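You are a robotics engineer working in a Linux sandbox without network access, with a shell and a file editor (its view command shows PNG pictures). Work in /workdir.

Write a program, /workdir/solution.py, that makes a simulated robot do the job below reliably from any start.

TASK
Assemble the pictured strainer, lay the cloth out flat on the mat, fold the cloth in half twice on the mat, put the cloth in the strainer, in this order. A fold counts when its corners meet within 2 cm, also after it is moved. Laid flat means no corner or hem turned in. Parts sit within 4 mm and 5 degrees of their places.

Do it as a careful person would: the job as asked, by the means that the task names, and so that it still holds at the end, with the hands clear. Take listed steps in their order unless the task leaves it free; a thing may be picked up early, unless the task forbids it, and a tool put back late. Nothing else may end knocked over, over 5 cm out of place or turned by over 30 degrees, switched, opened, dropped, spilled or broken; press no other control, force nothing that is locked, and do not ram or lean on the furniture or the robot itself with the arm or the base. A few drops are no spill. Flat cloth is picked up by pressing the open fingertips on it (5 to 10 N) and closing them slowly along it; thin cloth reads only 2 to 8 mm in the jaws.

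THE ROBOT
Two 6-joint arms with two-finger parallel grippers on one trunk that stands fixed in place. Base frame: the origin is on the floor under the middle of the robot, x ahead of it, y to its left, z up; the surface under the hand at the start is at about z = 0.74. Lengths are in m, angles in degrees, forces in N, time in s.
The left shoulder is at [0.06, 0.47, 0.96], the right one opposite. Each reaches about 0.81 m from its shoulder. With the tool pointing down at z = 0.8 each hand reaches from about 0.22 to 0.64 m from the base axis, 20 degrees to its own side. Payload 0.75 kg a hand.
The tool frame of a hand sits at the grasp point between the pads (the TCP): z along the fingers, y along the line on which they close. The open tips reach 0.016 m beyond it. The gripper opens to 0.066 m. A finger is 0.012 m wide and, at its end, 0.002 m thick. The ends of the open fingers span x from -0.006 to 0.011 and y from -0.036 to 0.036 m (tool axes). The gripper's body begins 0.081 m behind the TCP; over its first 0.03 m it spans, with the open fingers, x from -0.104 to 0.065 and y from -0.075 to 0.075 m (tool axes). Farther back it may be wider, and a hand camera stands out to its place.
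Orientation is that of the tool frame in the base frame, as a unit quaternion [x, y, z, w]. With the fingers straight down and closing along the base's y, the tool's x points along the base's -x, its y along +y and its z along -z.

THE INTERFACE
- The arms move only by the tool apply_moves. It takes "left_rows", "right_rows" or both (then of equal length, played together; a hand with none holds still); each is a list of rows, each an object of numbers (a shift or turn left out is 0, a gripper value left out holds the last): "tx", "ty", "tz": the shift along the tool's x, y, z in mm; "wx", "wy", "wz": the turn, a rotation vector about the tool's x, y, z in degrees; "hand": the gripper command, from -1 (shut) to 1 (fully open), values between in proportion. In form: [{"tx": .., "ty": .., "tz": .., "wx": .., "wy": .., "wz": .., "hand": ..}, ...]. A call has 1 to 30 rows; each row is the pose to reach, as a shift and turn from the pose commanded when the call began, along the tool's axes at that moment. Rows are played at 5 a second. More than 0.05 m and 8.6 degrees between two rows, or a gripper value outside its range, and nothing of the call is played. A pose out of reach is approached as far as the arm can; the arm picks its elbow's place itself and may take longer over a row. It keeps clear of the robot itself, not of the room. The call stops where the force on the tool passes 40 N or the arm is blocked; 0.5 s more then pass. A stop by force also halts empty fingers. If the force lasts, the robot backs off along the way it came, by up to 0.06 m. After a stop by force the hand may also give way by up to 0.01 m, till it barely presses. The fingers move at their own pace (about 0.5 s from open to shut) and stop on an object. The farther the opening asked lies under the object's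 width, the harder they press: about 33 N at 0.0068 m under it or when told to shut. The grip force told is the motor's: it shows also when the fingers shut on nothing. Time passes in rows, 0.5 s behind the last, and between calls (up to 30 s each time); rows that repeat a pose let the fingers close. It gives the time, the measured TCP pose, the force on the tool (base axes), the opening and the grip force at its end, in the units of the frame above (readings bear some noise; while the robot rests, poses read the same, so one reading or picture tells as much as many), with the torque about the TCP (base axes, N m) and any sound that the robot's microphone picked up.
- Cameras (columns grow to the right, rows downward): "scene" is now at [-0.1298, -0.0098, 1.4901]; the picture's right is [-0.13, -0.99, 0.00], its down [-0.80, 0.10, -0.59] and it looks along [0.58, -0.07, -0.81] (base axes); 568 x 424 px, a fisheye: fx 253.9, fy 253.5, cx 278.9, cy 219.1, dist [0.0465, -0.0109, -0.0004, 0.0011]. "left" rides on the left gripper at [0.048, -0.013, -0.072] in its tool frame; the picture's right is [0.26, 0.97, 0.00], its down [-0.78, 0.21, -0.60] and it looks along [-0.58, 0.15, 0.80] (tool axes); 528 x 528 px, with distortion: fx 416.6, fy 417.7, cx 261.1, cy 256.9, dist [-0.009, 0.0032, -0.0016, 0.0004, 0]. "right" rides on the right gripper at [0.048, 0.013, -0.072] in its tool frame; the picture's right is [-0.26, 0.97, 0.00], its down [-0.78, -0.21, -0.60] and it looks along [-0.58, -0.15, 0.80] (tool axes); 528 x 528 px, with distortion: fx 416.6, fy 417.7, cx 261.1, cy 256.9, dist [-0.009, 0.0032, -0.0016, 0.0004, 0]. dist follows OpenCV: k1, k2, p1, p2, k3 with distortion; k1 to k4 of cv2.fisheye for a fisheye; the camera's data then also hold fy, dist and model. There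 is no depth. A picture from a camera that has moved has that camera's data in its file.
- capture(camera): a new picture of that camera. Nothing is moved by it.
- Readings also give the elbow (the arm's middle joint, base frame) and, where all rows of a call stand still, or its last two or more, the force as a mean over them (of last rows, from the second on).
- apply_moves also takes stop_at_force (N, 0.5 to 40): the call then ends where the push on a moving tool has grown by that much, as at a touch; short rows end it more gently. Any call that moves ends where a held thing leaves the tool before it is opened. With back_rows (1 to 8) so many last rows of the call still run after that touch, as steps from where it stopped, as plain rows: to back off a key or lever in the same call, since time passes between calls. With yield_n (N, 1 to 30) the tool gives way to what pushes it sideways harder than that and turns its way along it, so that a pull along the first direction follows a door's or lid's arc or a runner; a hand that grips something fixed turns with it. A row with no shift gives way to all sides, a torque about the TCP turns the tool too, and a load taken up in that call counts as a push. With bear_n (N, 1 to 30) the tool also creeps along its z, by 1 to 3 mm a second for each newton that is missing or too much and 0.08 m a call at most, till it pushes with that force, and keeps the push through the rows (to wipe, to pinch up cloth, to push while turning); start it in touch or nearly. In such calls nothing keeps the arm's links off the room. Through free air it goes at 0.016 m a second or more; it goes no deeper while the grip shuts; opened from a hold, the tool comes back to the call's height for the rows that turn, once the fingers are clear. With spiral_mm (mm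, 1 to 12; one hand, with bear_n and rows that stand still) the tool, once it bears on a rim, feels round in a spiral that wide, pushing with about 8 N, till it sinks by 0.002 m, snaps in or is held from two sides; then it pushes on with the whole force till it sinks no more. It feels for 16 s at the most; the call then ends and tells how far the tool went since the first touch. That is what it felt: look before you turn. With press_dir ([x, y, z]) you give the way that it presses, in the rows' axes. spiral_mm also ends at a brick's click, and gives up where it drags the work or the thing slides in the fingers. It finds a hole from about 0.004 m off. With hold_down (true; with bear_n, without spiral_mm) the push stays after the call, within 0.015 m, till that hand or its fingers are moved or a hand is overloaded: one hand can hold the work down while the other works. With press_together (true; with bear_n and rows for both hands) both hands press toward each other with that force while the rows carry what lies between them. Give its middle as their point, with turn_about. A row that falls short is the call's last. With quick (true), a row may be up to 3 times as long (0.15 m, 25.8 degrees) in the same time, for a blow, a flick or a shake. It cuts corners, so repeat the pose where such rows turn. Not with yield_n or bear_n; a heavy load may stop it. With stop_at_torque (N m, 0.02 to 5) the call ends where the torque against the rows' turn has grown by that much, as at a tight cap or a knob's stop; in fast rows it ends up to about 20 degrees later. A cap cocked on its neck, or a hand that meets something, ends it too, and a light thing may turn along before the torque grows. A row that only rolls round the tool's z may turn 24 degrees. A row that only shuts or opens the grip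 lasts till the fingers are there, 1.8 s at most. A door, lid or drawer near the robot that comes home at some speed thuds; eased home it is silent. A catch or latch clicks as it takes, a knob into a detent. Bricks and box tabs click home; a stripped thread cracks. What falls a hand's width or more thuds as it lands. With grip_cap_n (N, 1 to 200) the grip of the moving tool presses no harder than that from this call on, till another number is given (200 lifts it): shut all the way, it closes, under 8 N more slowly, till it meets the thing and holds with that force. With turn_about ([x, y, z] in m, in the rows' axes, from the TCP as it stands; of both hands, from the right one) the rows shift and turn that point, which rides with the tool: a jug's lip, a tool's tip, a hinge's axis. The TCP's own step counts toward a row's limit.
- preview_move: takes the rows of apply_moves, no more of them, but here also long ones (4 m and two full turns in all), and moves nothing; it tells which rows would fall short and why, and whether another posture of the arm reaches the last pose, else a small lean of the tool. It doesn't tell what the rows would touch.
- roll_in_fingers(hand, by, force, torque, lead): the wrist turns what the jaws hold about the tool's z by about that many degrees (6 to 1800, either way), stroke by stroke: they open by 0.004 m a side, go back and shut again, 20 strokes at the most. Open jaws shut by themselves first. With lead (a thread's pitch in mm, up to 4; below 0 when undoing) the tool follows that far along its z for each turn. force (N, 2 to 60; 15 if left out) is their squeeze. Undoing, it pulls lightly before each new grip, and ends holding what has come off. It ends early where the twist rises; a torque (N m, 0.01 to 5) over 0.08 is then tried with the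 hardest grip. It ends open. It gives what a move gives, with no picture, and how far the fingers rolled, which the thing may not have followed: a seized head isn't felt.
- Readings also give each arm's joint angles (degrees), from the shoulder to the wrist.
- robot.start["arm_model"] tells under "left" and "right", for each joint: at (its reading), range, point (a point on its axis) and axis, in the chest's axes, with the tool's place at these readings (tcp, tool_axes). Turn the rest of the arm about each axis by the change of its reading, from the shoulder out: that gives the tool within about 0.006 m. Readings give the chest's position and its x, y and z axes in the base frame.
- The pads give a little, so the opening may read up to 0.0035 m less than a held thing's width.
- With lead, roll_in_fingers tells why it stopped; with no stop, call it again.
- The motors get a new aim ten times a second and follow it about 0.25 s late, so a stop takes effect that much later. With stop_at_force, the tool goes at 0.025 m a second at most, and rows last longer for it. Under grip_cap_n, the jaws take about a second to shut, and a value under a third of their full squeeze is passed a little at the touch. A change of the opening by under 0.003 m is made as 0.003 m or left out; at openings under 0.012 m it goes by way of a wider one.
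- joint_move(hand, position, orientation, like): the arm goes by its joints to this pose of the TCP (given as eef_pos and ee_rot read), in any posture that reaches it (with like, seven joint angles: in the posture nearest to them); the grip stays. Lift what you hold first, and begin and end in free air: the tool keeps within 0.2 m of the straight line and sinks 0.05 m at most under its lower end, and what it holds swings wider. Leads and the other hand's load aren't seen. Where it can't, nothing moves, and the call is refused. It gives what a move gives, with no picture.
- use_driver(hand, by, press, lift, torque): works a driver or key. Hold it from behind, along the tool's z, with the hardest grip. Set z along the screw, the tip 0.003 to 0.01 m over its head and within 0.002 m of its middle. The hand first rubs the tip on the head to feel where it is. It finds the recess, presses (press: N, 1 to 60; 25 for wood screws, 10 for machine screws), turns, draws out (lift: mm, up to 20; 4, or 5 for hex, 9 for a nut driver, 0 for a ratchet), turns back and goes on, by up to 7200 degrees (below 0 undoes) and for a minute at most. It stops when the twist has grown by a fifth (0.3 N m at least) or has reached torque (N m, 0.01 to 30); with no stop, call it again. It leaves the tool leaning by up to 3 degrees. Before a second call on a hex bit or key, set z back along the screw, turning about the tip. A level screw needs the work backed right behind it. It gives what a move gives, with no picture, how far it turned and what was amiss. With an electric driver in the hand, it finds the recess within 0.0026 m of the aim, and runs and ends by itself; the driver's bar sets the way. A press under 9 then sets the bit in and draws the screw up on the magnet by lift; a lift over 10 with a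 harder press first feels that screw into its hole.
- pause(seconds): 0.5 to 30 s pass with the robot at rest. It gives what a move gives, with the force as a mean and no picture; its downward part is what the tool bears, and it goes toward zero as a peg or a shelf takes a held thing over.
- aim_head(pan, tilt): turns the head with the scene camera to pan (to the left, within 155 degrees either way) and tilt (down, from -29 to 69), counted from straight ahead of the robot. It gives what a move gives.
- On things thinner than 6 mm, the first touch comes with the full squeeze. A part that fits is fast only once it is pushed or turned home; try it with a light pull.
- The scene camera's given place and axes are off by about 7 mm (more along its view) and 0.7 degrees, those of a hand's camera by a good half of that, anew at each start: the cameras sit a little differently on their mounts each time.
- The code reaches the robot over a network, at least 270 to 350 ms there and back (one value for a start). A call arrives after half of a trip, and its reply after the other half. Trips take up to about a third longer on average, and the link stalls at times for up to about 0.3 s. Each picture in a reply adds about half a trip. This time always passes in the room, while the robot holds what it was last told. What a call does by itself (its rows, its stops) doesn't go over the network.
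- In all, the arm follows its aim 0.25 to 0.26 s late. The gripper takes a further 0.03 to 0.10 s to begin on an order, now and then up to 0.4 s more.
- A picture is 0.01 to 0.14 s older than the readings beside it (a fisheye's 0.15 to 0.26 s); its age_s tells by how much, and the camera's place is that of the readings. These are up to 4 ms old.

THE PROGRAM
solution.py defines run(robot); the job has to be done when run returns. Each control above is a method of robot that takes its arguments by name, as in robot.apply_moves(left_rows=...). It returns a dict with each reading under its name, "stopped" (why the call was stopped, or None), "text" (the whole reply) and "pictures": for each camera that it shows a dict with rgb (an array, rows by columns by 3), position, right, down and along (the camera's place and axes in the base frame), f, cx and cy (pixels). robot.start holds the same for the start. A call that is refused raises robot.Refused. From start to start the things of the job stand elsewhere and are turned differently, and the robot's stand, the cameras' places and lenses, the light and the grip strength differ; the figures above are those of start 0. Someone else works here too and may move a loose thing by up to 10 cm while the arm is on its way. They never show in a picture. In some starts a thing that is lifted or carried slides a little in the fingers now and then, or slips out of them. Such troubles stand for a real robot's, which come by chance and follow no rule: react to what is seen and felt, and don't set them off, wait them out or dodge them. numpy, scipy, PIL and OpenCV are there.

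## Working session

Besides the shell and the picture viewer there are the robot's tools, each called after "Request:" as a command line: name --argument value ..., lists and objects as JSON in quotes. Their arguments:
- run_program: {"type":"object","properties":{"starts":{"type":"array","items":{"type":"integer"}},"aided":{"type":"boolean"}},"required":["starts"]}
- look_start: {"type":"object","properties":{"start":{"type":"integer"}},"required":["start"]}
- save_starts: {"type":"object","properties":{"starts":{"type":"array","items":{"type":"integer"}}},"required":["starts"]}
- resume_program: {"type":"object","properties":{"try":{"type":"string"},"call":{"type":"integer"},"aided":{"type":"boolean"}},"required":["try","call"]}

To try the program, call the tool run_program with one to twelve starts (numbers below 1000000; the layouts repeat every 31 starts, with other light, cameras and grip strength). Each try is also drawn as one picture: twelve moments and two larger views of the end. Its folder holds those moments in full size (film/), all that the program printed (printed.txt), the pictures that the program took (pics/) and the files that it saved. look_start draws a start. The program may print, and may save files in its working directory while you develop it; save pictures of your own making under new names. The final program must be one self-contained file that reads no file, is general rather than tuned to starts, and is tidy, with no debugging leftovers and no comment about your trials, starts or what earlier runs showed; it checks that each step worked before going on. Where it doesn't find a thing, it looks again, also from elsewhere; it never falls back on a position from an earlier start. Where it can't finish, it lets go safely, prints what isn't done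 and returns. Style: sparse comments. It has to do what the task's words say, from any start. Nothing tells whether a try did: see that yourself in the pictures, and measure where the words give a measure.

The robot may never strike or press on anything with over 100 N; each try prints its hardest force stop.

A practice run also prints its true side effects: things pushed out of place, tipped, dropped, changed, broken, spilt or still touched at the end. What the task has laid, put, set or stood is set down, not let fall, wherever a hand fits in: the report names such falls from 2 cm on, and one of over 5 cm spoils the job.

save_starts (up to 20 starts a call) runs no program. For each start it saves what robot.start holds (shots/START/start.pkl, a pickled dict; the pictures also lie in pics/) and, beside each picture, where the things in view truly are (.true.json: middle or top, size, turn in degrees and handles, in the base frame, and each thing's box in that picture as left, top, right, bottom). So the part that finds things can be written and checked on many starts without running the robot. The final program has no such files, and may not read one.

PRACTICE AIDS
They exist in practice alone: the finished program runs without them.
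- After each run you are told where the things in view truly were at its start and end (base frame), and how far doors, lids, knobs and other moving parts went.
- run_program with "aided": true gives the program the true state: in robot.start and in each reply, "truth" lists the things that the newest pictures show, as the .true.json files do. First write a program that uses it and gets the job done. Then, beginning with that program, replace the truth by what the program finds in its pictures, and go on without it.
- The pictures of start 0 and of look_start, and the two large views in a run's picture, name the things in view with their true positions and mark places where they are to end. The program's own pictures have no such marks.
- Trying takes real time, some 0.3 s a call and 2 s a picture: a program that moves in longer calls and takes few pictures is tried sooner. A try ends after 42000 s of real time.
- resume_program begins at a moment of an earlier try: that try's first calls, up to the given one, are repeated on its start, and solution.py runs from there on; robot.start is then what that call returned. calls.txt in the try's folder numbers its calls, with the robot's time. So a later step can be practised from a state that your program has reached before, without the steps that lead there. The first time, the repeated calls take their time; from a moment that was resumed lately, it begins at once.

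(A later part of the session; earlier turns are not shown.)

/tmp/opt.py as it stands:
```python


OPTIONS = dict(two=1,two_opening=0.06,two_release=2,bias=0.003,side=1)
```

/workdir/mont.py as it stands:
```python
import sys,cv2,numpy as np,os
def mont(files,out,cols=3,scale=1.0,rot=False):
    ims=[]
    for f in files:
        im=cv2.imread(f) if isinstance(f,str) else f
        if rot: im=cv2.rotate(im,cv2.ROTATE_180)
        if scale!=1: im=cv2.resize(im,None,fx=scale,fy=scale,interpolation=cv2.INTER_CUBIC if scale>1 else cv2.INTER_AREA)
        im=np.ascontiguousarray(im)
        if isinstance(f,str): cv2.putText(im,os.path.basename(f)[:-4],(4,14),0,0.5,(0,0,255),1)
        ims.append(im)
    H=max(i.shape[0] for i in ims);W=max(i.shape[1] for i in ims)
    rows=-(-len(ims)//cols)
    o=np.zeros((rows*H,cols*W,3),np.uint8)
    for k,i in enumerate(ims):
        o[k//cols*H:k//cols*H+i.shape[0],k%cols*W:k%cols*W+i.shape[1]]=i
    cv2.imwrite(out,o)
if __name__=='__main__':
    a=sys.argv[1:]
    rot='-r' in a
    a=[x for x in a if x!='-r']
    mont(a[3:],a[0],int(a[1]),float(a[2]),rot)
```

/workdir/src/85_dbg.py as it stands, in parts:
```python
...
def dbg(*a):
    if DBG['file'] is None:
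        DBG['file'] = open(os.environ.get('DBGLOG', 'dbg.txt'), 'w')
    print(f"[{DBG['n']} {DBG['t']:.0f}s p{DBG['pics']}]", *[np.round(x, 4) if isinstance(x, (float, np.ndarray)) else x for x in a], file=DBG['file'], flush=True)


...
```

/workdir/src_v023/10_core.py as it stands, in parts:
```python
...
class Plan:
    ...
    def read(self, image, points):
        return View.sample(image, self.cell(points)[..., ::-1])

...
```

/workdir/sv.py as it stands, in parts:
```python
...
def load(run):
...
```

```bash
cd /workdir && cat rr.sh; cat exp/r4.py; cat build.py; cat snap.py; cat dry3.py
```

```text
#!/bin/bash
# rr.sh MAIN 'dict options' RUN:CALL...
printf '\n\nOPTIONS = dict(%s)\n' "$2" > /tmp/opt.py
m=$1; shift; shift
python3 build.py $m+/tmp/opt.py "$@"


def report(work, tag, done, radius):
    sight = work.find(work.folded, radius if done else 0.19)
    q, sides, stray = sight.rectangle()
    dbg_cloth(tag, work, DBG['pairs'] or []); dbg('shape', done, sight.area, np.round(sides * 1000), stray)
    return sight


def run(robot):
    rig, mat, sieve = restore(robot)
    work = Laundry(rig, mat, sieve)
    work.way = work.first_way = toward(180)
    VARIANT.update(OPTIONS)
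    try:
        sight = work.find(at(true_corners(mat).mean(0) - [0.067, 0, 0], MAT_TOP), 0.17)
        sight = report(work, 'FOLD2', work.fold_again(sight), 0.14)
        if norm(DBG['corners'][:, None] - DBG['corners'][None]).max() < 0.035:
            report(work, 'MOVED', work.stow(sight, work.folded), 0.14)
    except Exception as e:
        dbg('FAILED', e, traceback.format_exc()); print('FAILED', e)
"""build.py MAIN [final | RUN:CALL...]: concatenates src/ with the given main into solution.py; starts embed stored calibrations"""
import sys,glob,re,pickle,zlib,base64
main=sys.argv[1]; final=sys.argv[2:]==['final']
parts=[f for f in sorted(glob.glob('/workdir/src/[0-8]*.py')) if not(final and 'dbg' in f)]+main.split('+')
s=''.join(open(f).read() for f in parts)
if final: s=''.join(l for l in s.splitlines(True) if not l.rstrip().endswith('# DBG')); s=re.sub(r'\n{4,}','\n\n\n',s).rstrip()+'\n'
else:
    states={}
    for spec in sys.argv[2:]:
        if spec=='fresh':
            for g in glob.glob('/workdir/state/*.pkl'):
                st=pickle.load(open(g,'rb'))[1]; states[-1-st['start']]=dict(st,truth={'mat':st['truth']['mat']})
            continue
        run,call=spec.split(':'); t=[float(l.split()[1]) for l in open(f'/workdir/runs/{run}/calls.txt') if l.split()[0]==call][0]
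        states[t]=pickle.load(open(f"/workdir/state/{re.search(r'start([0-9]+)',run)[1]}.pkl",'rb'))[1]
    s+='\n\nrun = recorded(run)\nSTATES = '+repr(base64.b64encode(zlib.compress(pickle.dumps(states))).decode())+'\n'
open('/workdir/solution.py','w').write(s); compile(s,'solution.py','exec')
"""snap.py RUN...: stores the calibration of a try in state/ for resumed experiments"""
import sys,pickle,os,numpy as np,replay
os.environ['DBGLOG']='/dev/null'
for run in sys.argv[1:]:
    m=replay.module(f'/workdir/runs/{run}/solution.py'); fake=replay.Fake('/workdir/runs/'+run)
    rig=m.Rig(m.Recorder(fake)); mat=m.calibrate(rig); sieve=m.assemble(rig,mat)
    key=tuple([c for c in fake.calls if not isinstance(c[2],str) and 'scene' in c[2]['pictures']][-1][2]['pictures']['scene']['position'])
    st=dict(arms={a.name:a.__dict__ for a in rig.arms},scene=(rig.scene_error,rig.scene_balance),mat=mat,sieve=sieve,truth=m.DBG['truth'],start=int(run.split('start')[1]))
    pickle.dump((key,st),open(f"state/{st['start']}.pkl",'wb')); print(run,key,fake.i)
"""dry3.py [steps]: plans every cloth step kinematically on made-up outlines, for each place of the mat"""
import sys,os,pickle,time,numpy as np,cv2,replay,traceback
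os.environ['DBGLOG']='/tmp/dbg.txt'
m=replay.module(); rows=[0]; worst={}
def play(rig,paths,widths=None,forces=None,**o):
    for i in range(len(next(iter(paths.values())))):
        for arm,p in paths.items():
            worst['jump']=max(worst.get('jump',0),np.abs(p[i]-arm.goal).max()); arm.goal=arm.q=arm.aim=p[i]; arm.width=0.002
        g=m.arm_gap({a:a.q for a in rig.arms}); worst['gap']=min(worst.get('gap',1),g)
        if g<0.003: worst[traceback.extract_stack()[-3].name+str(traceback.extract_stack()[-3].lineno)]=g
    rows[0]+=len(p); return True
def sync(rig,arm,q): arm.goal=arm.q=arm.aim=q; arm.lost=False
def stretch(w,width):
    w.through(w.line(m.at([0.48,w.place[1]],1.01),TAUT[0])); return TAUT[0]
TAUT=[0.33]; m.Laundry.stretch=stretch; m.DBG['draw']=None
m.Rig.play=play; m.Rig.sync=sync; m.Rig.rest=lambda *a:None; m.Rig.settle=lambda *a:True; m.Rig.look=lambda rig,arm=None:None; m.last_force=lambda a:0
Real=m.Sight
def made(poly):
    s=Real.__new__(Real); poly=np.array(poly,float); s.plan=plan=m.Plan(m.at(poly.mean(0),m.MAT_TOP+0.001),0.3,0.3,0.001)
    mask=np.zeros(plan.shape,np.uint8); cv2.fillPoly(mask,[np.int32(np.round(plan.cell(poly)[:,::-1]))],1); s.mask=mask>0
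    s.outline=plan.place(cv2.findContours(mask,0,1)[0][0][:,0,::-1]); s.points=plan.points[s.mask]; s.maps=[]
    s.area=s.mask.sum()*1e-6/m.SIDE**2; s.found=s.whole=True; s.middle=s.points.mean(0); s.shading=lambda p:0.02; s.unlike_corner=lambda *a:0.5; s.seen=np.ones(plan.shape,np.uint8); return s
def setup(my):
    st=pickle.load(open('state/6.pkl','rb'))[1]; rig=m.Rig.__new__(m.Rig); rig.stopped=None; rig.holding=[]
    rig.left,rig.right=rig.arms=m.Arm.__new__(m.Arm),m.Arm.__new__(m.Arm)
    for arm,name in zip(rig.arms,('left','right')):
        arm.lens=(np.array([417.,417.]),np.array([261.,257.])); arm.__dict__.update(st['arms'][name])
    d=np.array([0,my-st['mat'][1,3],0]); return m.Laundry(rig,m.shifted(st['mat'],d),m.shifted(st['sieve'],d))
def rect(c,hx,hy,a=0): return [(c+m.spin(a)@[x,y,0])[:2] for x,y in ((-hx,hy),(-hx,-hy),(hx,-hy),(hx,hy))]
if __name__=='__main__':
  for my in (-0.05,0,0.05,0.1):
    w=setup(my); p=w.place; nxt=[None]; m.Sight=lambda *a,**k:nxt[0]
    def corner(k):
        def f():
            way=np.array([0,1.,0]); sd=np.cross(m.UP,way); tip=np.array([0.42,min(my,-.01)+k,0])
            nxt[0]=made([q[:2] for q in(tip,tip+(way+sd)*.08,tip+way*.3,tip+(way-sd)*.08)])
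            w.look(np.array([0.6,my+0.33,0.74])); return w.open_out(made([(0.68,my+0.38),(0.58,my+0.39),(0.55,my+0.3),(0.57,my+0.25),(0.6,my+0.23),(0.66,my+0.27)]),int(k*100)%3)
        return f
    def hem(poly):
        s=made(poly); w.look(s.middle); return w.lay_by_corners(s,s.pairs()[:3])
    def var(f,**k):
        def g(): m.VARIANT.update(k); return f()
        return g
    one=lambda:(w.look(p),w.fold_once(made(rect(p,.135,.135,2))))[1]
    def two():
        c=w.strip; w.look(c,.17); return w.fold_again(made(rect(c,.069,.135,2)))
    def stow(real=True):
        def f():
            w.folded=m.at([w.strip[0],max(.015,my-.04)],m.MAT_TOP); w.look(w.folded,.14); r=w.stow(made(rect(w.folded,.069,.069,2)),w.sieve[:3,3]+m.UP*m.MESH_HEIGHT if real else w.folded,1 if w.side>0 else 0); w.look(w.sieve[:3,3],.13); return r
        return f
    def sq(k):
        def f():
            q=np.array(rect(p,.135,.135,2)); q[2:,1]+=0.02*(1-2*k); w.look(p); return w.square_up(made(q),k)
        return f
    def pat():
        c=m.at([w.strip[0],max(.015,my-.04)],m.MAT_TOP); w.look(c,.14); return w.pat(made(rect(c,.069,.069,2)))
    def only(poly,k):
        s=made(poly); w.look(s.middle); return w.lay_by_corners(s,[q for q in s.pairs() if (q[1].place+q[2].place)[0]*k>2*k*s.middle[0]+.1])
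    tri=lambda:hem([(0.30,my+0.2),(0.30,my-0.12),(0.385,my-0.173),(0.53,my+0.057)])
    steps=dict(corner=corner(0),corner2=corner(.04),tri=var(tri,hem=0,hem_release='back'),tri2=var(lambda:hem([(0.30,my+0.16),(0.30,my-0.16),(0.45,my-0.02)]),hem_release='low'),
        far=var(lambda:only(rect(p,.135,.135),1),hem=1,hem_release='plain'),near0=var(lambda:only(rect(p,.135,.135),-1),near=0),near1=var(lambda:only(rect(p,.135,.135),-1),near=1),
        sq0=sq(0),sq1=sq(1),one=one,two=two,pat=pat,stow=stow(),mock=stow(False))
    out=[]
    for name,f in steps.items():
        m.Rig.mean=0
        if sys.argv[1:] and name not in sys.argv[1:]: continue
        TAUT[0]=0.25 if name=='tri2' else 0.33; rows[0]=0; worst.clear(); t=time.time(); m.dbg('=====',my,name)
        try: r=f()
        except m.Failed as e: r='FAILED '+str(e); m.dbg(traceback.format_exc()); w.rig.holding=[]
        if w.rig.holding: w.put_down()
        print(my,name,r,'rows',rows[0],'cpu %.1f'%(time.time()-t),{k:round(float(v),3) for k,v in worst.items()},flush=True)
```

```bash
cd /workdir && ls runs/023_start7/pics | grep png | tail -16 | tr '\n' ' '; grep -n -E "pinched|FOLD|MOVED" runs/023_start7/dbg.txt | tail -12 | cut -c1-200; python3 mont.py v/a.png 3 1 runs/023_start7/pics/207_left.png runs/023_start7/pics/227_right.png start0/pics/000_left.png
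```

```text
171_right.png 175_left.png 176_right.png 185_left.png 186_right.png 190_scene.png 196_left.png 197_right.png 207_left.png 212_scene.png 217_left.png 218_right.png 227_right.png 232_scene.png 237_left.png 238_right.png 9:[28 47s p4] pinched [('left', 0.0028, array([-0.5,  1.6,  0.4]))] [42]
13:[39 76s p5] pinched [('right', 0.0109, array([-2.1, -0.7,  3.7]))] [32]
30:[66 128s p9] pinched [('left', 0.0031, array([-1.9,  0.1,  4.3]))] [42]
37:[90 210s p12] pinched [('right', 0.0, array([ 1.2, -2.1,  3.1]))] [32]
39:[96 224s p12] pinched [('right', 0.0024, array([ 0.9, -1. ,  4.2]))] [44]
58:[121 274s p16] pinched [('left', 0.0021, array([-0.5,  1.9,  0.6])), ('right', 0.0024, array([0.5, 0.1, 1.8]))] [32, 32]
78:[150 337s p20] pinched [('left', 0.0021, array([-1.1,  0.1,  0.6])), ('right', 0.0063, array([-1.5,  0.1,  1.8]))] [40, 40]
85:[163 363s p25] FOLD1 open 0.51 gaps [([4, -7, -2], 7), ([-1, -5, -1], 1)] most 280 [[312, 166, 2], [309, -107, 9], [313, -114, 7], [311, 161, 1]]
89:[171 381s p25] pinched [('left', 0.0087, array([-3.6,  1.9,  1.7]))] [60]
96:[182 402s p29] FOLD2 open 0.25 gaps [([-18, -37, 0], 1), ([-79, -81, 16], 17)] most 141 [[339, -35, 1], [336, -47, 17], [321, -72, 1], [415, 34, 1]]
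101:[189 423s p29] pinched [('right', 0.0079, array([1.8, 1.2, 5.3]))] [66]
108:[200 445s p33] MOVED open 0.25 gaps [([56, 2, 0], 1), ([2, 10, -10], 1)] most 56 [[345, 10, 1], [343, 0, 11], [333, -1, 1], [389, 1, 1]]
```

View /workdir/v/a.png

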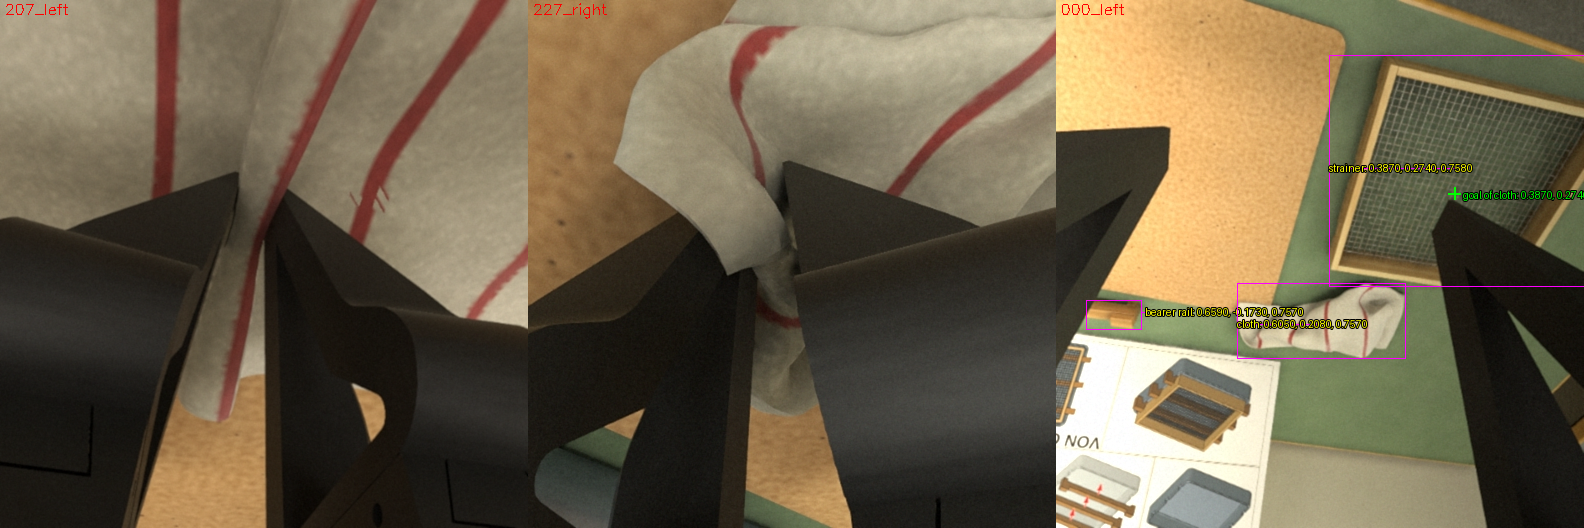

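```bash
cd /workdir && for s in 0 2 4 5 6 7 10 11; do echo "== $s"; grep -E "pinched|FOLD|lifted|laid|opened" runs/024_start$s/dbg.txt | awk '/FOLD1/{f=1} f{print} /FOLD2/{if(f) exit}' | sed -E 's/array//g; s/gaps.*most/most/' | cut -c1-170; done
```

```text
== 0
[102 217s p15] FOLD1 open 0.51 most 283 [[334, -140, 1], [318, -128, 1], [315, 143, 1], [315, 131, 1]]
[109 246s p15] pinched [('left', 0.0044, ([ 1.1, -1.6,  3.8])), ('right', 0.006, ([ 1.4, -2.7,  1.5]))] [50, 50]
[115 255s p15] pinched [('left', 0.0036, ([ 0.5, -1.4,  3.8])), ('right', 0.0034, ([-0.7, -1.9,  1.5]))] [38, 38]
[118 264s p15] lifted open 0.09 most 36 [[305, 99, 29], [308, 112, 50], [321, 131, 33], [317, 120, 29]]
[120 271s p16] laid open 0.25 most 26 [[313, 105, 3], [332, 123, 4], [319, 126, 1], [316, 120, 3]]
[121 272s p16] opened open 0.25 most 24 [[318, 110, 4], [336, 126, 3], [323, 129, 1], [319, 122, 3]]
[127 282s p18] FOLD2 open 0.26 most 24 [[318, 110, 4], [336, 126, 3], [323, 128, 1], [319, 122, 3]]
== 2
[137 291s p17] FOLD1 open 0.52 most 278 [[316, -150, 5], [315, -149, 6], [314, 128, 1], [313, 125, 1]]
[145 323s p17] pinched [('left', 0.0086, ([-0.6,  0.3,  1.4])), ('right', 0.004, ([0.8, 2. , 3.3]))] [60, 60]
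[152 333s p17] pinched [('left', 0.0076, ([-0.1,  0.9,  1.4])), ('right', 0.0036, ([0.2, 0.1, 3.4]))] [48, 48]
[155 342s p17] lifted open 0.08 most 50 [[318, -90, 17], [310, -120, 57], [305, -95, 45], [307, -98, 41]]
[157 349s p18] laid open 0.26 most 52 [[304, -93, 1], [348, -121, 1], [332, -100, 4], [329, -96, 4]]
[158 351s p18] opened open 0.29 most 51 [[307, -95, 1], [349, -124, 1], [334, -103, 5], [333, -99, 4]]
[164 362s p20] FOLD2 open 0.3 most 51 [[307, -95, 1], [349, -124, 1], [334, -103, 5], [333, -99, 4]]
== 4
[227 495s p23] FOLD1 open 0.52 most 287 [[315, -143, 10], [306, 128, 1], [320, 144, 1], [307, -130, 1]]
[235 514s p23] pinched [('left', 0.0035, ([-0.8,  2.8,  1.8])), ('right', 0.0034, ([-0.8,  1.4,  3.4]))] [50, 50]
[238 523s p23] lifted open 0.1 most 40 [[311, -70, 18], [290, -86, 49], [303, -71, 26], [295, -82, 24]]
[240 529s p24] laid open 0.23 most 41 [[297, -59, 1], [325, -90, 2], [303, -77, 4], [305, -84, 7]]
[241 531s p24] opened open 0.26 most 41 [[298, -59, 1], [324, -91, 3], [303, -77, 4], [305, -84, 8]]
[247 543s p26] FOLD2 open 0.26 most 41 [[298, -59, 1], [324, -91, 3], [303, -77, 5], [305, -84, 8]]
== 5
[181 422s p21] FOLD1 open 0.51 most 271 [[321, -126, 12], [331, -124, 3], [311, 146, 3], [311, 146, 1]]
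[189 443s p21] pinched [('left', 0.0026, ([-1.6, -1.7,  3.5])), ('right', 0.0038, ([-0.9,  0.6,  2.6]))] [50, 50]
[192 452s p21] lifted open 0.12 most 79 [[265, 75, 7], [284, 113, 34], [316, 120, 32], [335, 61, 1]]
[194 459s p22] laid open 0.27 most 82 [[274, 42, 13], [314, 110, 3], [308, 116, 2], [273, 59, 5]]
[195 461s p22] opened open 0.29 most 82 [[274, 43, 13], [314, 110, 3], [308, 116, 1], [273, 59, 5]]
[201 472s p24] FOLD2 open 0.29 most 83 [[274, 42, 13], [315, 110, 3], [308, 116, 1], [273, 59, 5]]
== 6
[135 288s p16] FOLD1 open 0.5 most 276 [[318, 136, 10], [336, 114, 5], [316, -140, 1], [314, -131, 2]]
[143 315s p16] pinched [('left', 0.0044, ([-0.3, -2. ,  3.7])), ('right', 0.0042, ([0.1, 0.5, 0.7]))] [60, 60]
[146 324s p16] lifted open 0.07 most 38 [[310, 131, 50], [315, 96, 48], [304, 114, 26], [302, 131, 59]]
[148 331s p17] laid open 0.23 most 34 [[346, 136, 1], [321, 113, 1], [321, 119, 2], [348, 134, 3]]
[149 332s p17] opened open 0.25 most 34 [[348, 138, 1], [323, 115, 1], [322, 121, 2], [350, 136, 3]]
[154 341s p19] FOLD2 open 0.27 most 41 [[360, 144, 2], [346, 131, 1], [346, 137, 3], [382, 149, 1]]
== 7
[122 255s p18] FOLD1 open 0.51 most 281 [[304, -129, 6], [304, -123, 1], [309, 152, 1], [308, 145, 11]]
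[131 277s p18] pinched [('left', 0.0042, ([-2.6, -2.2,  2.6])), ('right', 0.0033, ([ 0.8, -3.2,  1.6]))] [60, 60]
[134 286s p18] lifted open 0.08 most 37 [[287, 134, 43], [291, 115, 30], [295, 124, 28], [316, 134, 50]]
[136 294s p19] laid open 0.25 most 26 [[315, 132, 6], [304, 112, 3], [303, 122, 2], [322, 132, 1]]
[137 295s p19] opened open 0.26 most 27 [[316, 133, 6], [304, 113, 3], [303, 124, 2], [323, 133, 1]]
[143 305s p21] FOLD2 open 0.27 most 27 [[327, 117, 7], [316, 98, 3], [314, 109, 3], [332, 120, 1]]
== 10
[120 245s p18] FOLD1 open 0.52 most 277 [[311, 152, 16], [309, -119, 12], [308, -125, 4], [311, 149, 4]]
[127 265s p18] pinched [('left', 0.0095, ([-0.1, -1.8,  3.3])), ('right', 0.0038, ([ 0.5, -2.7,  1.7]))] [60, 60]
[134 280s p18] pinched [('left', 0.0095, ([-1. , -1.5,  3.4])), ('right', 0.0032, ([-0. , -1.2,  1.8]))] [48, 48]
[137 289s p18] lifted open 0.1 most 97 [[322, 108, 35], [286, 137, 46], [292, 59, 1], [323, 59, 1]]
[139 296s p19] laid open 0.3 most 107 [[314, 117, 1], [329, 145, 5], [267, 73, 9], [271, 55, 2]]
[140 297s p19] opened open 0.32 most 104 [[314, 117, 1], [326, 144, 5], [267, 72, 10], [271, 55, 2]]
[145 307s p21] FOLD2 open 0.33 most 104 [[314, 117, 1], [325, 143, 6], [268, 71, 11], [271, 54, 2]]
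== 11
[94 195s p12] FOLD1 open 0.52 most 280 [[308, 129, 12], [307, -141, 3], [306, -151, 1], [309, 122, 7]]
[101 216s p12] pinched [('left', 0.0082, ([-0.1, -0. ,  0.7])), ('right', 0.0042, ([-0.5,  3.2,  4.7]))] [60, 60]
[108 225s p12] pinched [('left', 0.0086, ([-0.4,  1.3,  0.4])), ('right', 0.0087, ([-0.8,  1.3,  4.2]))] [48, 48]
[111 234s p12] lifted open 0.12 most 110 [[277, -97, 42], [307, -89, 31], [319, -15, 1], [289, 5, 2]]
[113 241s p13] laid open 0.3 most 133 [[315, -94, 16], [312, -86, 12], [254, 23, -1], [284, 1, 12]]
[114 243s p13] opened open 0.33 most 135 [[317, -96, 13], [312, -86, 12], [254, 23, -1], [284, 1, 12]]
[120 254s p15] FOLD2 open 0.33 most 142 [[323, -101, 13], [312, -86, 12], [254, 23, -1], [284, 1, 12]]
```

```bash
cd /workdir && cat > an29.py <<'E'
"""corner height against its overhang beyond the mat's edge, when the cloth lies at rest"""
import pickle,glob,numpy as np,collections
rows=[]; tops=[]
for f in sorted(glob.glob('runs/0[12][0-9]_start*/log.pkl')):
    try: start,calls,notes=pickle.load(open(f,'rb'))
    except Exception as e: continue
    mat=None; last=None
    for name,k,r in calls:
        if isinstance(r,str) or not r.get('truth'): continue
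        t={x['name']:x for x in r['truth']}
        if 'mat' in t: mat=np.array(t['mat']['top'])
        if name!='capture' or 'cloth' not in t or mat is None: continue
        c=np.array(t['cloth']['own_corners'])
        if last is not None and np.abs(c-last).max()<0.001: continue
        last=c
        if t['cloth']['top_z']>0.80: continue
        tops.append((t['cloth']['lies_open'],t['cloth']['top_z']-0.744))
        for p in c:
            d=np.abs(p[:2]-mat[:2]).max()-0.175
            rows.append((d*1000,(p[2]-0.744)*1000,t['cloth']['lies_open'],p[0]))
rows=np.array(rows); print(len(rows))
for lo,hi in ((-6,-2),(-2,2),(2,5),(5,8),(8,12),(12,16),(16,22),(22,30),(30,42)):
    z=rows[(rows[:,0]>=lo)&(rows[:,0]<hi)][:,1]; print(lo,hi,len(z),np.sort(np.round(z)).astype(int).tolist()[:45])
near=rows[rows[:,3]<0.24]; print([(int(d-42),int(z)) for d,z,_,_ in near[np.argsort(near[:,0])]])
tops=np.array(tops)
for lo,hi in ((0.97,1.1),(0.49,0.53),(0.24,0.28)):
    print(lo,np.sort(np.round(tops[(tops[:,0]>=lo)&(tops[:,0]<hi)][:,1]*1000)).astype(int).tolist())
E
python3 an29.py
```

```text
3468
-6 -2 92 [0, 1, 1, 1, 1, 1, 1, 1, 1, 1, 1, 1, 1, 1, 1, 1, 1, 1, 1, 1, 1, 1, 1, 1, 1, 1, 1, 1, 1, 1, 1, 2, 2, 2, 2, 3, 3, 3, 3, 3, 3, 3, 4, 4, 4]
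-2 2 58 [-3, -2, -1, 0, 0, 0, 1, 1, 1, 1, 1, 1, 1, 1, 1, 1, 1, 1, 1, 1, 1, 1, 2, 3, 5, 5, 5, 5, 5, 5, 6, 6, 6, 7, 7, 7, 7, 7, 7, 9, 10, 10, 10, 10, 10]
2 5 39 [-3, -3, -3, -2, -2, -2, -2, -2, -2, -2, -1, 0, 0, 1, 1, 1, 1, 1, 1, 1, 1, 1, 1, 1, 1, 1, 1, 2, 2, 3, 4, 6, 9, 9, 9, 11, 19, 21, 30]
5 8 46 [-3, -3, -3, -1, -1, -1, -1, -1, 0, 0, 0, 0, 0, 0, 1, 1, 1, 1, 1, 1, 1, 1, 1, 1, 2, 2, 4, 4, 5, 6, 7, 8, 8, 10, 10, 17, 18, 21, 22, 22, 22, 24, 29, 30, 30]
8 12 40 [-3, -3, -3, -3, -3, -2, -2, -2, -2, -2, 1, 1, 1, 1, 1, 3, 3, 5, 5, 7, 8, 9, 9, 10, 11, 11, 13, 13, 13, 14, 14, 15, 16, 17, 22, 22, 22, 22, 22, 44]
12 16 19 [-3, -3, -3, -3, -3, -1, -1, 0, 0, 0, 1, 2, 5, 6, 7, 11, 18, 20, 45]
16 22 51 [-3, -3, -3, -3, -3, -3, -3, -3, -3, -3, -3, -3, -3, -3, -2, -2, -2, -1, 0, 0, 0, 1, 1, 2, 2, 3, 3, 3, 3, 3, 4, 4, 4, 5, 6, 9, 10, 11, 11, 12, 15, 16, 17, 17, 20]
22 30 70 [-3, -3, -3, -3, -3, -3, -3, -3, -3, -3, -3, -3, -3, -3, -3, -3, -3, -3, -3, -3, -3, -3, -3, -3, -3, -3, -3, -3, -3, -3, -3, -3, -3, -3, -3, -3, -3, -3, -3, -3, -2, -2, -2, -1, -1]
30 42 64 [-73, -73, -3, -3, -3, -3, -3, -3, -3, -3, -3, -3, -3, -3, -3, -3, -3, -3, -3, -3, -3, -3, -3, -3, -3, -3, -2, -2, -2, -2, -1, 0, 0, 1, 1, 2, 3, 3, 4, 4, 4, 5, 5, 6, 6]
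[(-2, 6), (-2, -3), (1, -3), (2, -3), (6, 5), (7, 6), (7, 5), (8, -2), (9, -1), (16, 6), (17, -8), (17, 0), (19, 0), (24, -21)]
0.97 [7, 7, 7, 8, 9, 9, 10, 10, 11, 11, 12, 12, 12, 12, 12, 13, 13, 13, 13, 14, 14, 14, 14, 14, 14, 14, 15, 15, 15, 15, 15, 16, 16, 17, 19, 22, 26]
0.49 [10, 10, 11, 12, 12, 12, 12, 13, 14, 14, 14, 14, 14, 14, 14, 14, 15, 15, 15, 15, 16, 16, 17, 17, 18, 18, 18, 19, 19, 19, 19, 20, 21, 21, 21, 21, 21, 21, 21, 22, 22, 22, 23, 23, 24, 25, 25, 25, 25, 25, 25, 26, 26, 26, 27, 28, 28, 29, 29, 29, 30, 31, 31, 32, 32, 32, 33, 33, 33, 34, 34, 36, 36, 36, 37, 38, 40]
0.24 [18, 18, 23, 23, 24, 24, 25, 25, 25, 25, 25, 26, 26, 28, 28, 28, 28, 28, 28, 28, 29, 29, 30, 30, 30, 30, 31, 31, 31, 31, 32, 32, 32, 34, 35, 36, 36, 37, 39, 40, 40, 40, 40, 41, 41, 42, 42, 42, 42, 42, 42, 42, 42, 42, 42, 42, 42, 43, 43, 44, 44, 45, 45, 46, 46, 46, 47, 47, 48, 49, 49, 49, 49, 49, 49, 49, 49, 50, 50, 50, 50, 50, 50, 51, 51, 51, 51, 51, 51, 51, 52, 53, 53, 54, 55, 56, 56, 56, 56, 56, 56, 56, 56, 56, 56]
```

```bash
cd /workdir && grep -E "FOLD1|FOLD2" runs/024_start7/dbg.txt | cut -c1-60; ls runs/024_start7/pics | grep png | tr '\n' ' '; echo;  grep -E "FOLD1|FOLD2" runs/024_start0/dbg.txt | cut -c1-60; ls runs/024_start0/pics | grep png | tr '\n' ' '
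```

```text
[122 255s p18] FOLD1 open 0.51 gaps [([1, 7, -10], 1), ([0, 
[143 305s p21] FOLD2 open 0.27 gaps [([-2, 11, 0], 3), ([5, 
000_left.png 000_right.png 000_scene.png 008_left.png 022_scene.png 024_left.png 027_left.png 043_right.png 071_left.png 072_right.png 076_left.png 077_right.png 101_left.png 102_right.png 126_left.png 127_right.png 130_left.png 131_right.png 144_scene.png 151_left.png 152_right.png 167_scene.png 174_left.png 176_left.png 189_left.png 191_left.png 204_scene.png 211_left.png 213_left.png 225_scene.png 231_left.png 233_left.png 
[102 217s p15] FOLD1 open 0.51 gaps [([0, -12, 0], 1), ([16,
[127 282s p18] FOLD2 open 0.26 gaps [([5, 18, -3], 1), ([-17
000_left.png 000_right.png 000_scene.png 008_left.png 021_scene.png 023_left.png 026_left.png 041_right.png 050_right.png 076_left.png 077_right.png 103_left.png 104_right.png 106_left.png 107_right.png 120_scene.png 127_left.png 128_right.png 148_scene.png 155_left.png 157_left.png 171_left.png 173_left.png 185_scene.png 191_left.png 194_left.png 207_scene.png 213_left.png 215_left.png 
```

```bash
cd /workdir && python3 mont.py v/a.png 4 0.85 runs/024_start7/pics/{151_left,152_right,174_left,176_left}.png runs/024_start0/pics/{127_left,128_right,155_left,157_left}.png
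```

```text
(no output)
```

View /workdir/v/a.png

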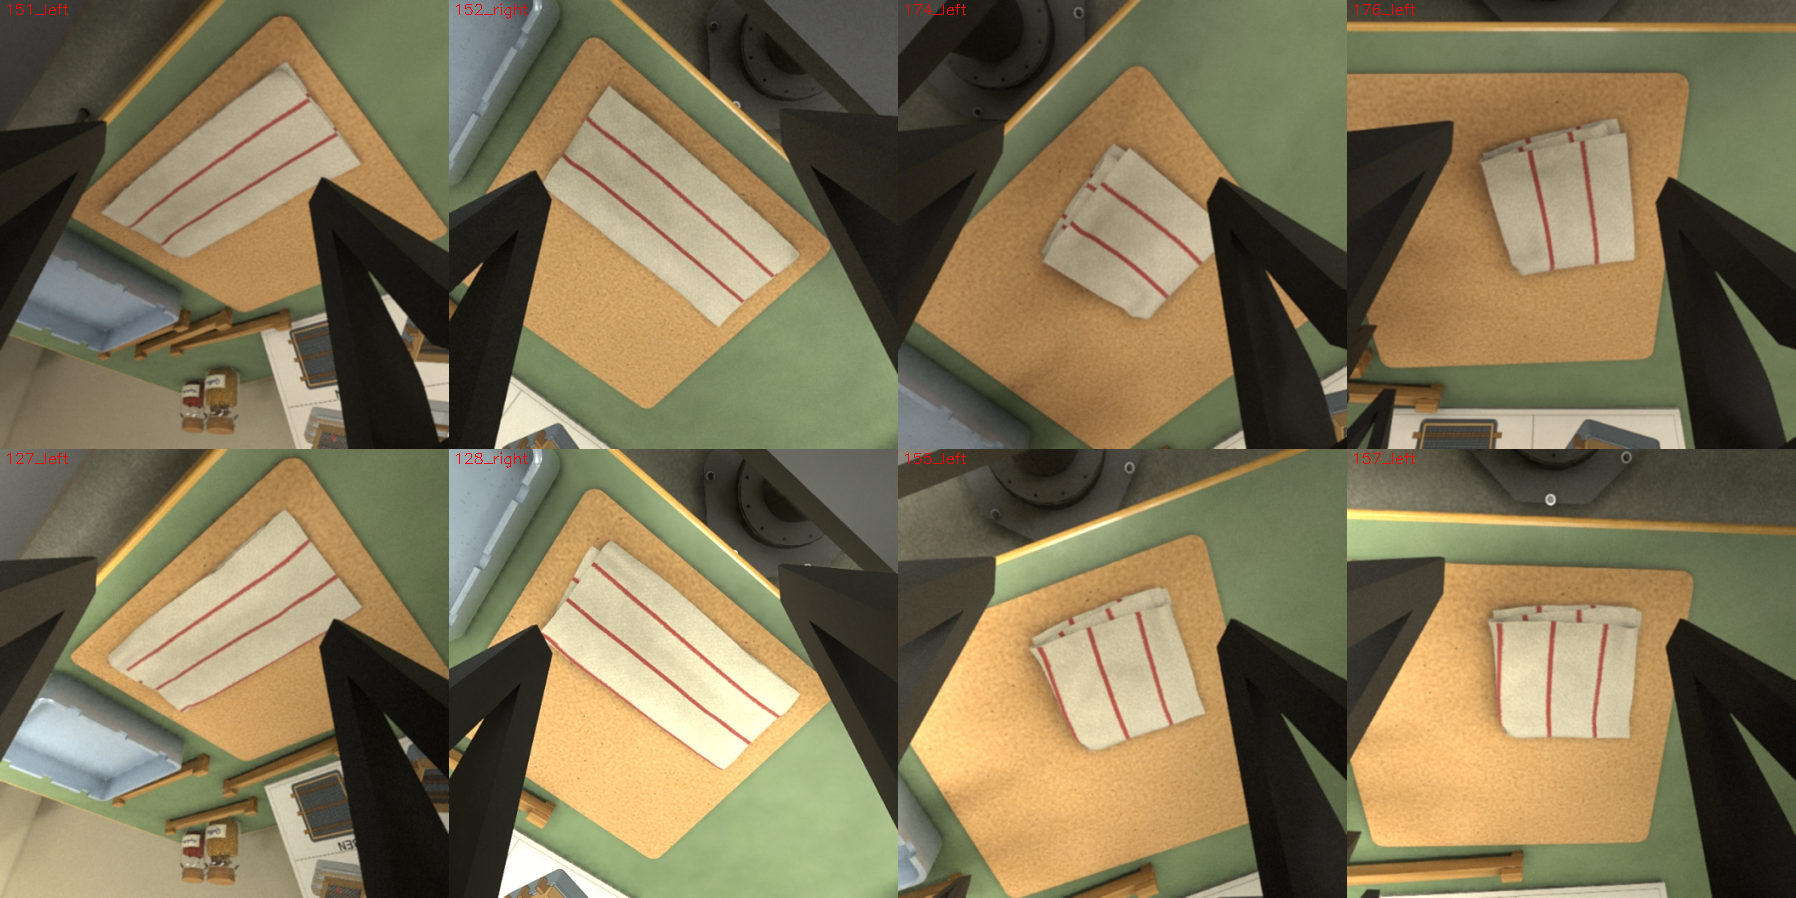

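```bash
cd /workdir && cat > an30.py <<'E'
"""fold-1: jaw readings against corner gaps"""
import re,glob,sys,numpy as np
for f in sorted(glob.glob('runs/0[12][0-9]_start*/dbg.txt')):
    L=open(f).read().splitlines()
    for i,l in enumerate(L):
        if ' FOLD1 ' in l and 'most' in l:
            j=max(k for k in range(i) if 'pinched' in L[k])
            w=re.findall(r"\('(left|right)', ([0-9.]+), array\(\[(.*?)\]",L[j])
            g=[k for k in range(j,i) if ' gathered ' in L[k]]
            c=np.array(eval(l[l.index('[[' ,l.index('most')):])); 
            if len(w)<2: continue
            left=np.argsort(-c[:,1]); out=[]
            pre=np.array(eval(L[g[-1]][L[g[-1]].index('[[' ,L[g[-1]].index('most')):])) if g else None
            for pair,(n,wd,err) in zip((left[:2],left[2:]),w):
                if pre is not None: top,bot=sorted(pair,key=lambda k:pre[k,0])
                else: top,bot=pair
                out.append(f"{float(wd)*1000:4.1f} b={c[top,0]-c[bot,0]:3d} s={c[top,1]-c[bot,1]:3d} z={c[top,2]:2d} ex={err.split(',')[0].strip():>4}")
            print(f[5:-8].ljust(12),' | '.join(out),L[j][-9:])
E
python3 an30.py
```

```text
018_start10   1.8 b= 19 s=  8 z= 2 ex= 4.9 |  1.8 b=  1 s=  9 z=13 ex= 3.5   1.7]))]
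018_start8    1.9 b= 15 s= 14 z= 8 ex= 3.2 |  1.9 b= -6 s= 23 z=11 ex= 2.5 , 1.5]))]
018_start8    1.4 b=  9 s= 12 z= 1 ex= 6.2 |  1.9 b=-12 s=  1 z= 1 ex= 3.7   1.8]))]
019_start0    2.3 b= -3 s= 34 z= 1 ex=-1.1 |  1.8 b= 15 s= 28 z= 8 ex= 0.6  [40, 40]
019_start11  10.8 b=237 s= 15 z= 3 ex=-3.5 |  9.9 b=263 s= 15 z= 1 ex=-0.4  [50, 50]
019_start11   2.5 b= 25 s=-11 z= 1 ex= 1.3 |  3.0 b= -3 s= -4 z= 3 ex=-0.3  [50, 50]
019_start2    2.2 b= -3 s=-13 z=21 ex=-0.7 |  2.2 b=-18 s=-12 z= 7 ex= 0.9  [40, 40]
019_start4    2.0 b=  4 s= -6 z=14 ex=-0.9 |  2.4 b= 11 s=-28 z= 3 ex=-0.6  [50, 50]
019_start6    2.4 b= -6 s=  2 z= 1 ex= -2. |  2.1 b=  4 s= -5 z= 4 ex= 0.3  [40, 40]
019_start8    1.9 b= -5 s=  5 z= 3 ex= -1. |  1.9 b= -5 s=  4 z= 8 ex=-0.6  [40, 40]
020_start2    2.9 b=-263 s= 24 z= 6 ex=-1.3 |  3.2 b=-269 s= 15 z= 6 ex= -0.  [40, 40]
020_start2    2.9 b=-263 s= 24 z= 6 ex=-1.3 |  3.2 b=-269 s= 15 z= 6 ex= -0.  [40, 40]
021_start4    2.0 b= 29 s=-18 z= 1 ex= 0.8 |  2.2 b= -3 s=-22 z= 2 ex=-1.4  [40, 40]
021_start5    2.6 b=-58 s= -5 z= 1 ex=-0.4 |  2.2 b=-29 s= -3 z= 1 ex=-2.5  [40, 40]
021_start6    2.4 b= -4 s=  0 z= 2 ex= 1.3 |  2.1 b=  0 s= -2 z= 1 ex= 0.2  [40, 40]
021_start7    2.1 b= -1 s=  8 z= 1 ex=-0.3 |  2.2 b= -5 s=  9 z= 2 ex=  1.  [40, 40]
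021_start9    2.1 b= -2 s=  2 z= 2 ex= -0. |  2.1 b= -3 s=  2 z= 1 ex= 0.7  [40, 40]
023_start0    2.1 b=  0 s= -3 z=18 ex= 1.5 |  2.1 b=  1 s=  2 z= 6 ex= 0.1  [40, 40]
023_start1    2.2 b= 14 s= 15 z= 4 ex=-0.9 |  2.2 b=  8 s= 22 z=18 ex= 2.8  [40, 40]
023_start2    2.2 b=  0 s= -2 z= 3 ex=  2. |  2.2 b= -1 s=  2 z= 7 ex=-0.2  [40, 40]
023_start3    2.4 b=-14 s=  8 z=23 ex=-0.5 |  1.9 b=  6 s= 27 z= 3 ex=-0.5  [40, 40]
023_start4    2.2 b= 10 s= 21 z= 6 ex= 0.4 |  2.2 b= -6 s= 24 z=17 ex=  1.  [40, 40]
023_start5    2.2 b=  0 s=  3 z=10 ex=-0.8 |  2.2 b=  0 s=  5 z=13 ex= -1.  [40, 40]
023_start6    2.1 b= -2 s=-10 z= 3 ex= 1.8 |  2.2 b=-13 s=-18 z= 3 ex=-0.6  [40, 40]
023_start7    2.1 b=  1 s=  5 z= 2 ex=-1.1 |  6.3 b= -4 s=  7 z= 9 ex=-1.5  [40, 40]
023_start8    2.7 b=  1 s=  0 z= 4 ex= 0.4 |  2.2 b=  2 s= -4 z= 1 ex=-1.2  [40, 40]
024_start0    2.1 b=  0 s= 12 z= 1 ex= 0.2 |  2.3 b=-16 s= 12 z= 1 ex=-1.1  [40, 40]
024_start1    2.2 b= -1 s= -5 z= 3 ex= 0.8 |  2.2 b=  0 s= -6 z= 9 ex= 1.4  [40, 40]
024_start10   2.1 b=  0 s=  3 z=16 ex=-0.6 |  2.1 b=  1 s=  6 z=12 ex= 1.5  [40, 40]
024_start11   1.9 b= -1 s=  7 z=12 ex=-1.3 |  2.1 b=  1 s= 10 z= 3 ex=-0.7  [40, 40]
024_start2    1.8 b=  1 s=  3 z= 1 ex= 0.1 |  2.5 b= -1 s=  1 z= 6 ex= 0.8  [40, 40]
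024_start4    2.2 b=-14 s=-16 z= 1 ex= 0.8 |  2.2 b=  8 s=-13 z=10 ex= 0.6  [40, 40]
024_start5    2.2 b=  0 s=  0 z= 3 ex=-1.9 |  2.2 b= 10 s=  2 z= 3 ex=-1.3  [40, 40]
024_start6    2.4 b=-18 s= 22 z=10 ex= 1.9 |  2.1 b= -2 s=  9 z= 2 ex=-1.6  [40, 40]
024_start7    2.3 b= -1 s= -7 z=11 ex=-1.1 |  2.1 b=  0 s= -6 z= 6 ex=-0.9  [40, 40]
```

```bash
cd /workdir && for s in 0 2 4 7 1; do grep -E "pressed|FOLD1|fold plan" runs/024_start$s/dbg.txt | awk '/FOLD1/{f=1} f{n++; if(n>1&&n<4) print}' | sed -E 's/array//g' | cut -c1-260; done; python3 - <<'E'
import pickle,numpy as np
s=pickle.load(open('/workdir/shots/0/start.pkl','rb')); print(s['arm_model']['left']['range'])
E
cat sp.py | head -40
```

```text
[102 217s p15] fold plan 8.6135 [('left', ([ 0.3319, -0.0491]), -91), ('right', ([ 0.4382, -0.0462]), -91)] 0.0
[108 230s p15] pressed [('left', ([ 1.8, -2.5,  3.8, -0.9,  0.3,  0.8]), [0.4, 0.8, 13.4], ([-0.9, -0. , -0.4]), 24), ('right', ([ 2. , -0.9,  0.8,  0.1, -0.2,  0.1]), [-3.0, -0.9, 12.1], ([-1. , -0. ,  0.1]), 4)]
[137 291s p17] fold plan 9.0688 [('left', ([0.4347, 0.0457]), 88), ('right', ([0.3288, 0.0431]), 88)] 0.0
[144 306s p17] pressed [('left', ([ 1. ,  0.1,  0.9, -0.1, -0.3, -0.2]), [-2.5, 2.5, 8.8], ([-1. , -0. ,  0.1]), 7), ('right', ([ 1.1,  2.8,  3.3,  0.8,  0.4, -0.7]), [0.3, 0.4, 14.8], ([-0.9, -0. , -0.3]), 19)]
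[227 495s p23] fold plan 9.0419 [('left', ([0.4293, 0.0491]), 90), ('right', ([0.323 , 0.0493]), 90)] 0.0
[234 510s p23] pressed [('left', ([ 1. ,  0.3,  1.6, -0.4, -0.1,  0.4]), [0.3, 1.2, 9.5], ([-1.,  0.,  0.]), 0), ('right', ([ 0.1,  2.3,  3.1,  0.9,  0.5, -0.6]), [-0.3, -1.9, 10.9], ([-0.9,  0. , -0.5]), 28)]
[122 255s p18] fold plan 9.5906 [('left', ([ 0.3208, -0.0449]), -89), ('right', ([ 0.4256, -0.0459]), -89)] 0.0
[130 270s p18] pressed [('left', ([-1.7, -3.1,  2.6, -0.5,  0.5,  0.4]), [-1.8, 5.1, 10.4], ([-1. ,  0. , -0.3]), 15), ('right', ([ 1.7,  0. ,  1.3, -0.2, -0.7,  0.5]), [-1.4, 0.2, 14.9], ([-1. ,  0. ,  0.2]), 11)]
[147 307s p24] fold plan 8.6207 [('left', ([0.4319, 0.0727]), 88), ('right', ([0.3274, 0.0704]), 88)] 0.0
[152 320s p24] pressed [('left', ([ 0.3,  0.1,  1. , -0. , -0.5, -0.2]), [0.2, -1.5, 10.8], ([-1. , -0. ,  0.2]), 11), ('right', ([ 0.6,  2.6,  4.1,  0.9,  0. , -0.4]), [0.5, -0.3, 12.3], ([-1. , -0. , -0.3]), 15)]
[[-175.0, 175.0], [-104.0, 70.0], [0.0, 0.0], [2.0, 178.0], [-175.0, 175.0], [-105.0, 126.0], [-175.0, 175.0]]
"""sp.py cols scale half RUN:p,p ... : plan views of the sights that end with these pictures, true corners marked with their height"""
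import sv,sys,cv2,numpy as np
from mont import mont
m=sv.m; ims=[]; half=float(sys.argv[3])
for spec in sys.argv[4:]:
    run,idx=spec.split(':'); mat,get,S=sv.load(run)
    for p in map(int,idx.split(',')):
        i,vs,centre,c=[s for s in S if s[0]<=p][-1]
        views=[get(j) for j in vs]
        plan=m.Plan(m.at((c.max(0)+c.min(0))/2,m.MAT_TOP),half,half,0.0007); im=np.ascontiguousarray(sv.mosaic(views,plan)[::-1,::-1])
        for k,q in enumerate(c):
            u=tuple(plan.shape[0]-1-int(x) for x in np.round(plan.cell(q))[::-1])
            cv2.circle(im,u,3,(255,0,0),-1); cv2.putText(im,str(int(1000*(q[2]-m.MAT_TOP))),tuple(np.add(u,4)),0,0.7,(255,0,0),2)
        cv2.putText(im,f'{run[4:].replace("start","s")} p{i}',(4,20),0,0.7,(0,0,255),2); ims.append(im)
mont(ims,'/workdir/v/a.png',int(sys.argv[1]),float(sys.argv[2]))
```

```bash
cd /workdir && cat > an31.py <<'E'
"""outcomes of the lays by two corners"""
import re,glob,sys,numpy as np
rows=[]
for f in sorted(g for r in sys.argv[1:] for g in glob.glob(f'runs/{r}_start*/dbg.txt')):
    L=open(f).read().splitlines()
    S=[i for i,l in enumerate(L) if '] STATE' in l]
    for a,b in zip(S,S[1:]):
        seg=L[a:b]; H=[l for l in seg if '] HEM' in l]; C=[l for l in seg if 'chosen' in l]
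        if not H or not C or any('] FLAT' in l for l in seg): continue
        st=lambda l:(float(l.split('open ')[1].split()[0]),[int(x) for x in re.findall(r'\d+',l.split('sides')[1])],float(l.split('top ')[1].split()[0]))
        done=[l for l in seg if 'STEP' in l][0].split('hem ')[1].split()[0]
        rows.append((C[0].split('chosen ')[1],H[0].split('HEM ')[1],f[5:-8],done,'stretch' if any('stretched' in l for l in seg) else '',st(L[a]),st(L[b]),int(L[b].split()[1][:-1])-int(L[a].split()[1][:-1])))
for r in sorted(rows): print(*r)
E
python3 an31.py 023 024
```

```text
far away 0 back 023_start0 True  (0.44, [275, 146, 164, 194], 0.782) (0.84, [264, 258, 211, 132], 0.763) 68
far away 0 back 023_start5 True  (0.94, [264, 265, 251, 267], 0.761) (0.97, [262, 263, 250, 270], 0.761) 53
far away 0 back 023_start6 True  (0.46, [253, 217, 158, 236], 0.776) (0.97, [260, 270, 269, 271], 0.756) 45
far away 0 back 023_start9 True  (0.96, [257, 247, 260, 266], 0.76) (0.96, [257, 248, 266, 270], 0.76) 52
far away 0 back 024_start6 True  (0.67, [206, 241, 220, 121], 0.769) (0.97, [256, 248, 270, 268], 0.757) 40
far away 0 low 023_start1 True  (0.51, [246, 181, 272, 215], 0.769) (0.97, [269, 262, 273, 265], 0.758) 50
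far away 0 low 023_start7 True stretch (0.47, [107, 218, 247, 142], 0.788) (0.97, [275, 262, 261, 266], 0.763) 60
far away 0 low 024_start1 True  (0.43, [265, 235, 229, 253], 0.767) (0.97, [258, 267, 272, 268], 0.755) 67
far away 0 low 024_start7 True  (0.54, [221, 265, 189, 276], 0.762) (0.98, [270, 264, 267, 275], 0.757) 48
far away 0 plain 023_start5 True stretch (0.46, [208, 220, 258, 33], 0.779) (0.94, [264, 265, 251, 267], 0.761) 75
far away 0 plain 023_start9 True  (0.95, [257, 244, 252, 261], 0.76) (0.96, [257, 247, 260, 266], 0.76) 54
far away 0 plain 024_start4 True stretch (0.69, [264, 203, 270, 79], 0.759) (0.79, [267, 200, 271, 158], 0.765) 53
far away 0 plain 024_start5 True stretch (0.5, [104, 234, 176, 237], 0.77) (0.97, [260, 272, 269, 262], 0.758) 62
far away 1 back 023_start2 False  (0.6, [227, 131, 253, 253], 0.779) (0.59, [234, 132, 255, 253], 0.776) 42
far away 1 back 023_start9 True  (0.54, [248, 182, 258, 252], 0.772) (0.93, [256, 242, 256, 256], 0.76) 62
far away 1 back 024_start8 True  (0.53, [152, 268, 224, 268], 0.77) (0.94, [206, 242, 265, 274], 0.764) 66
far away 1 low 023_start2 True  (0.5, [243, 265, 207, 270], 0.765) (0.96, [271, 275, 259, 269], 0.765) 52
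far away 1 low 023_start3 True  (0.8, [177, 212, 235, 217], 0.766) (0.95, [255, 255, 267, 270], 0.764) 52
far away 1 low 023_start4 True  (0.45, [257, 233, 269, 220], 0.77) (0.89, [265, 266, 276, 234], 0.763) 45
far away 1 low 023_start9 True  (0.93, [256, 242, 256, 256], 0.76) (0.95, [257, 244, 252, 261], 0.76) 52
far away 1 low 024_start10 True  (0.55, [246, 177, 257, 233], 0.773) (0.98, [270, 265, 262, 267], 0.757) 47
far away 1 low 024_start4 False  (0.64, [262, 207, 274, 75], 0.774) (0.69, [264, 203, 270, 79], 0.759) 55
far away 1 plain 023_start2 False  (0.6, [231, 129, 255, 255], 0.779) (0.6, [227, 131, 253, 253], 0.779) 27
far away 1 plain 023_start8 True stretch (0.83, [256, 173, 270, 225], 0.764) (0.82, [259, 162, 268, 212], 0.762) 57
far away 1 plain 024_start2 True  (0.54, [171, 234, 215, 262], 0.769) (0.98, [258, 275, 268, 270], 0.758) 44
far away 1 plain 024_start8 True  (0.44, [229, 226, 248, 231], 0.786) (0.46, [250, 246, 254, 244], 0.78) 47
near away 0 back 024_start4 True  (0.79, [267, 200, 271, 158], 0.765) (0.82, [274, 183, 267, 216], 0.764) 64
near away 0 low 023_start0 True  (0.84, [264, 258, 211, 132], 0.763) (0.96, [273, 257, 274, 272], 0.758) 66
near away 0 plain 023_start4 True  (0.89, [265, 266, 276, 234], 0.763) (0.97, [273, 258, 268, 258], 0.759) 51
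near away 1 back 023_start8 True  (0.82, [259, 162, 268, 212], 0.762) (0.99, [255, 278, 277, 269], 0.758) 56
near away 1 low 024_start8 True  (0.94, [206, 242, 265, 274], 0.764) (0.88, [207, 267, 222, 270], 0.769) 44
near toward 0 low 023_start5 True  (0.97, [262, 263, 250, 270], 0.761) (0.96, [258, 274, 266, 271], 0.758) 53
near toward 0 low 024_start4 True  (0.82, [274, 183, 267, 216], 0.764) (0.95, [266, 257, 271, 254], 0.76) 42
near toward 0 plain 024_start11 False  (0.34, [17, 123, 39, 106], 0.773) (0.34, [23, 137, 38, 124], 0.773) 29
near toward 0 plain 024_start8 False  (0.88, [207, 267, 222, 270], 0.769) (0.22, [109, 62, 54, 173], 0.796) 49
near toward 1 back 023_start3 True stretch (0.37, [211, 138, 132, 75], 0.784) (0.31, [123, 153, 177, 191], 0.787) 55
```

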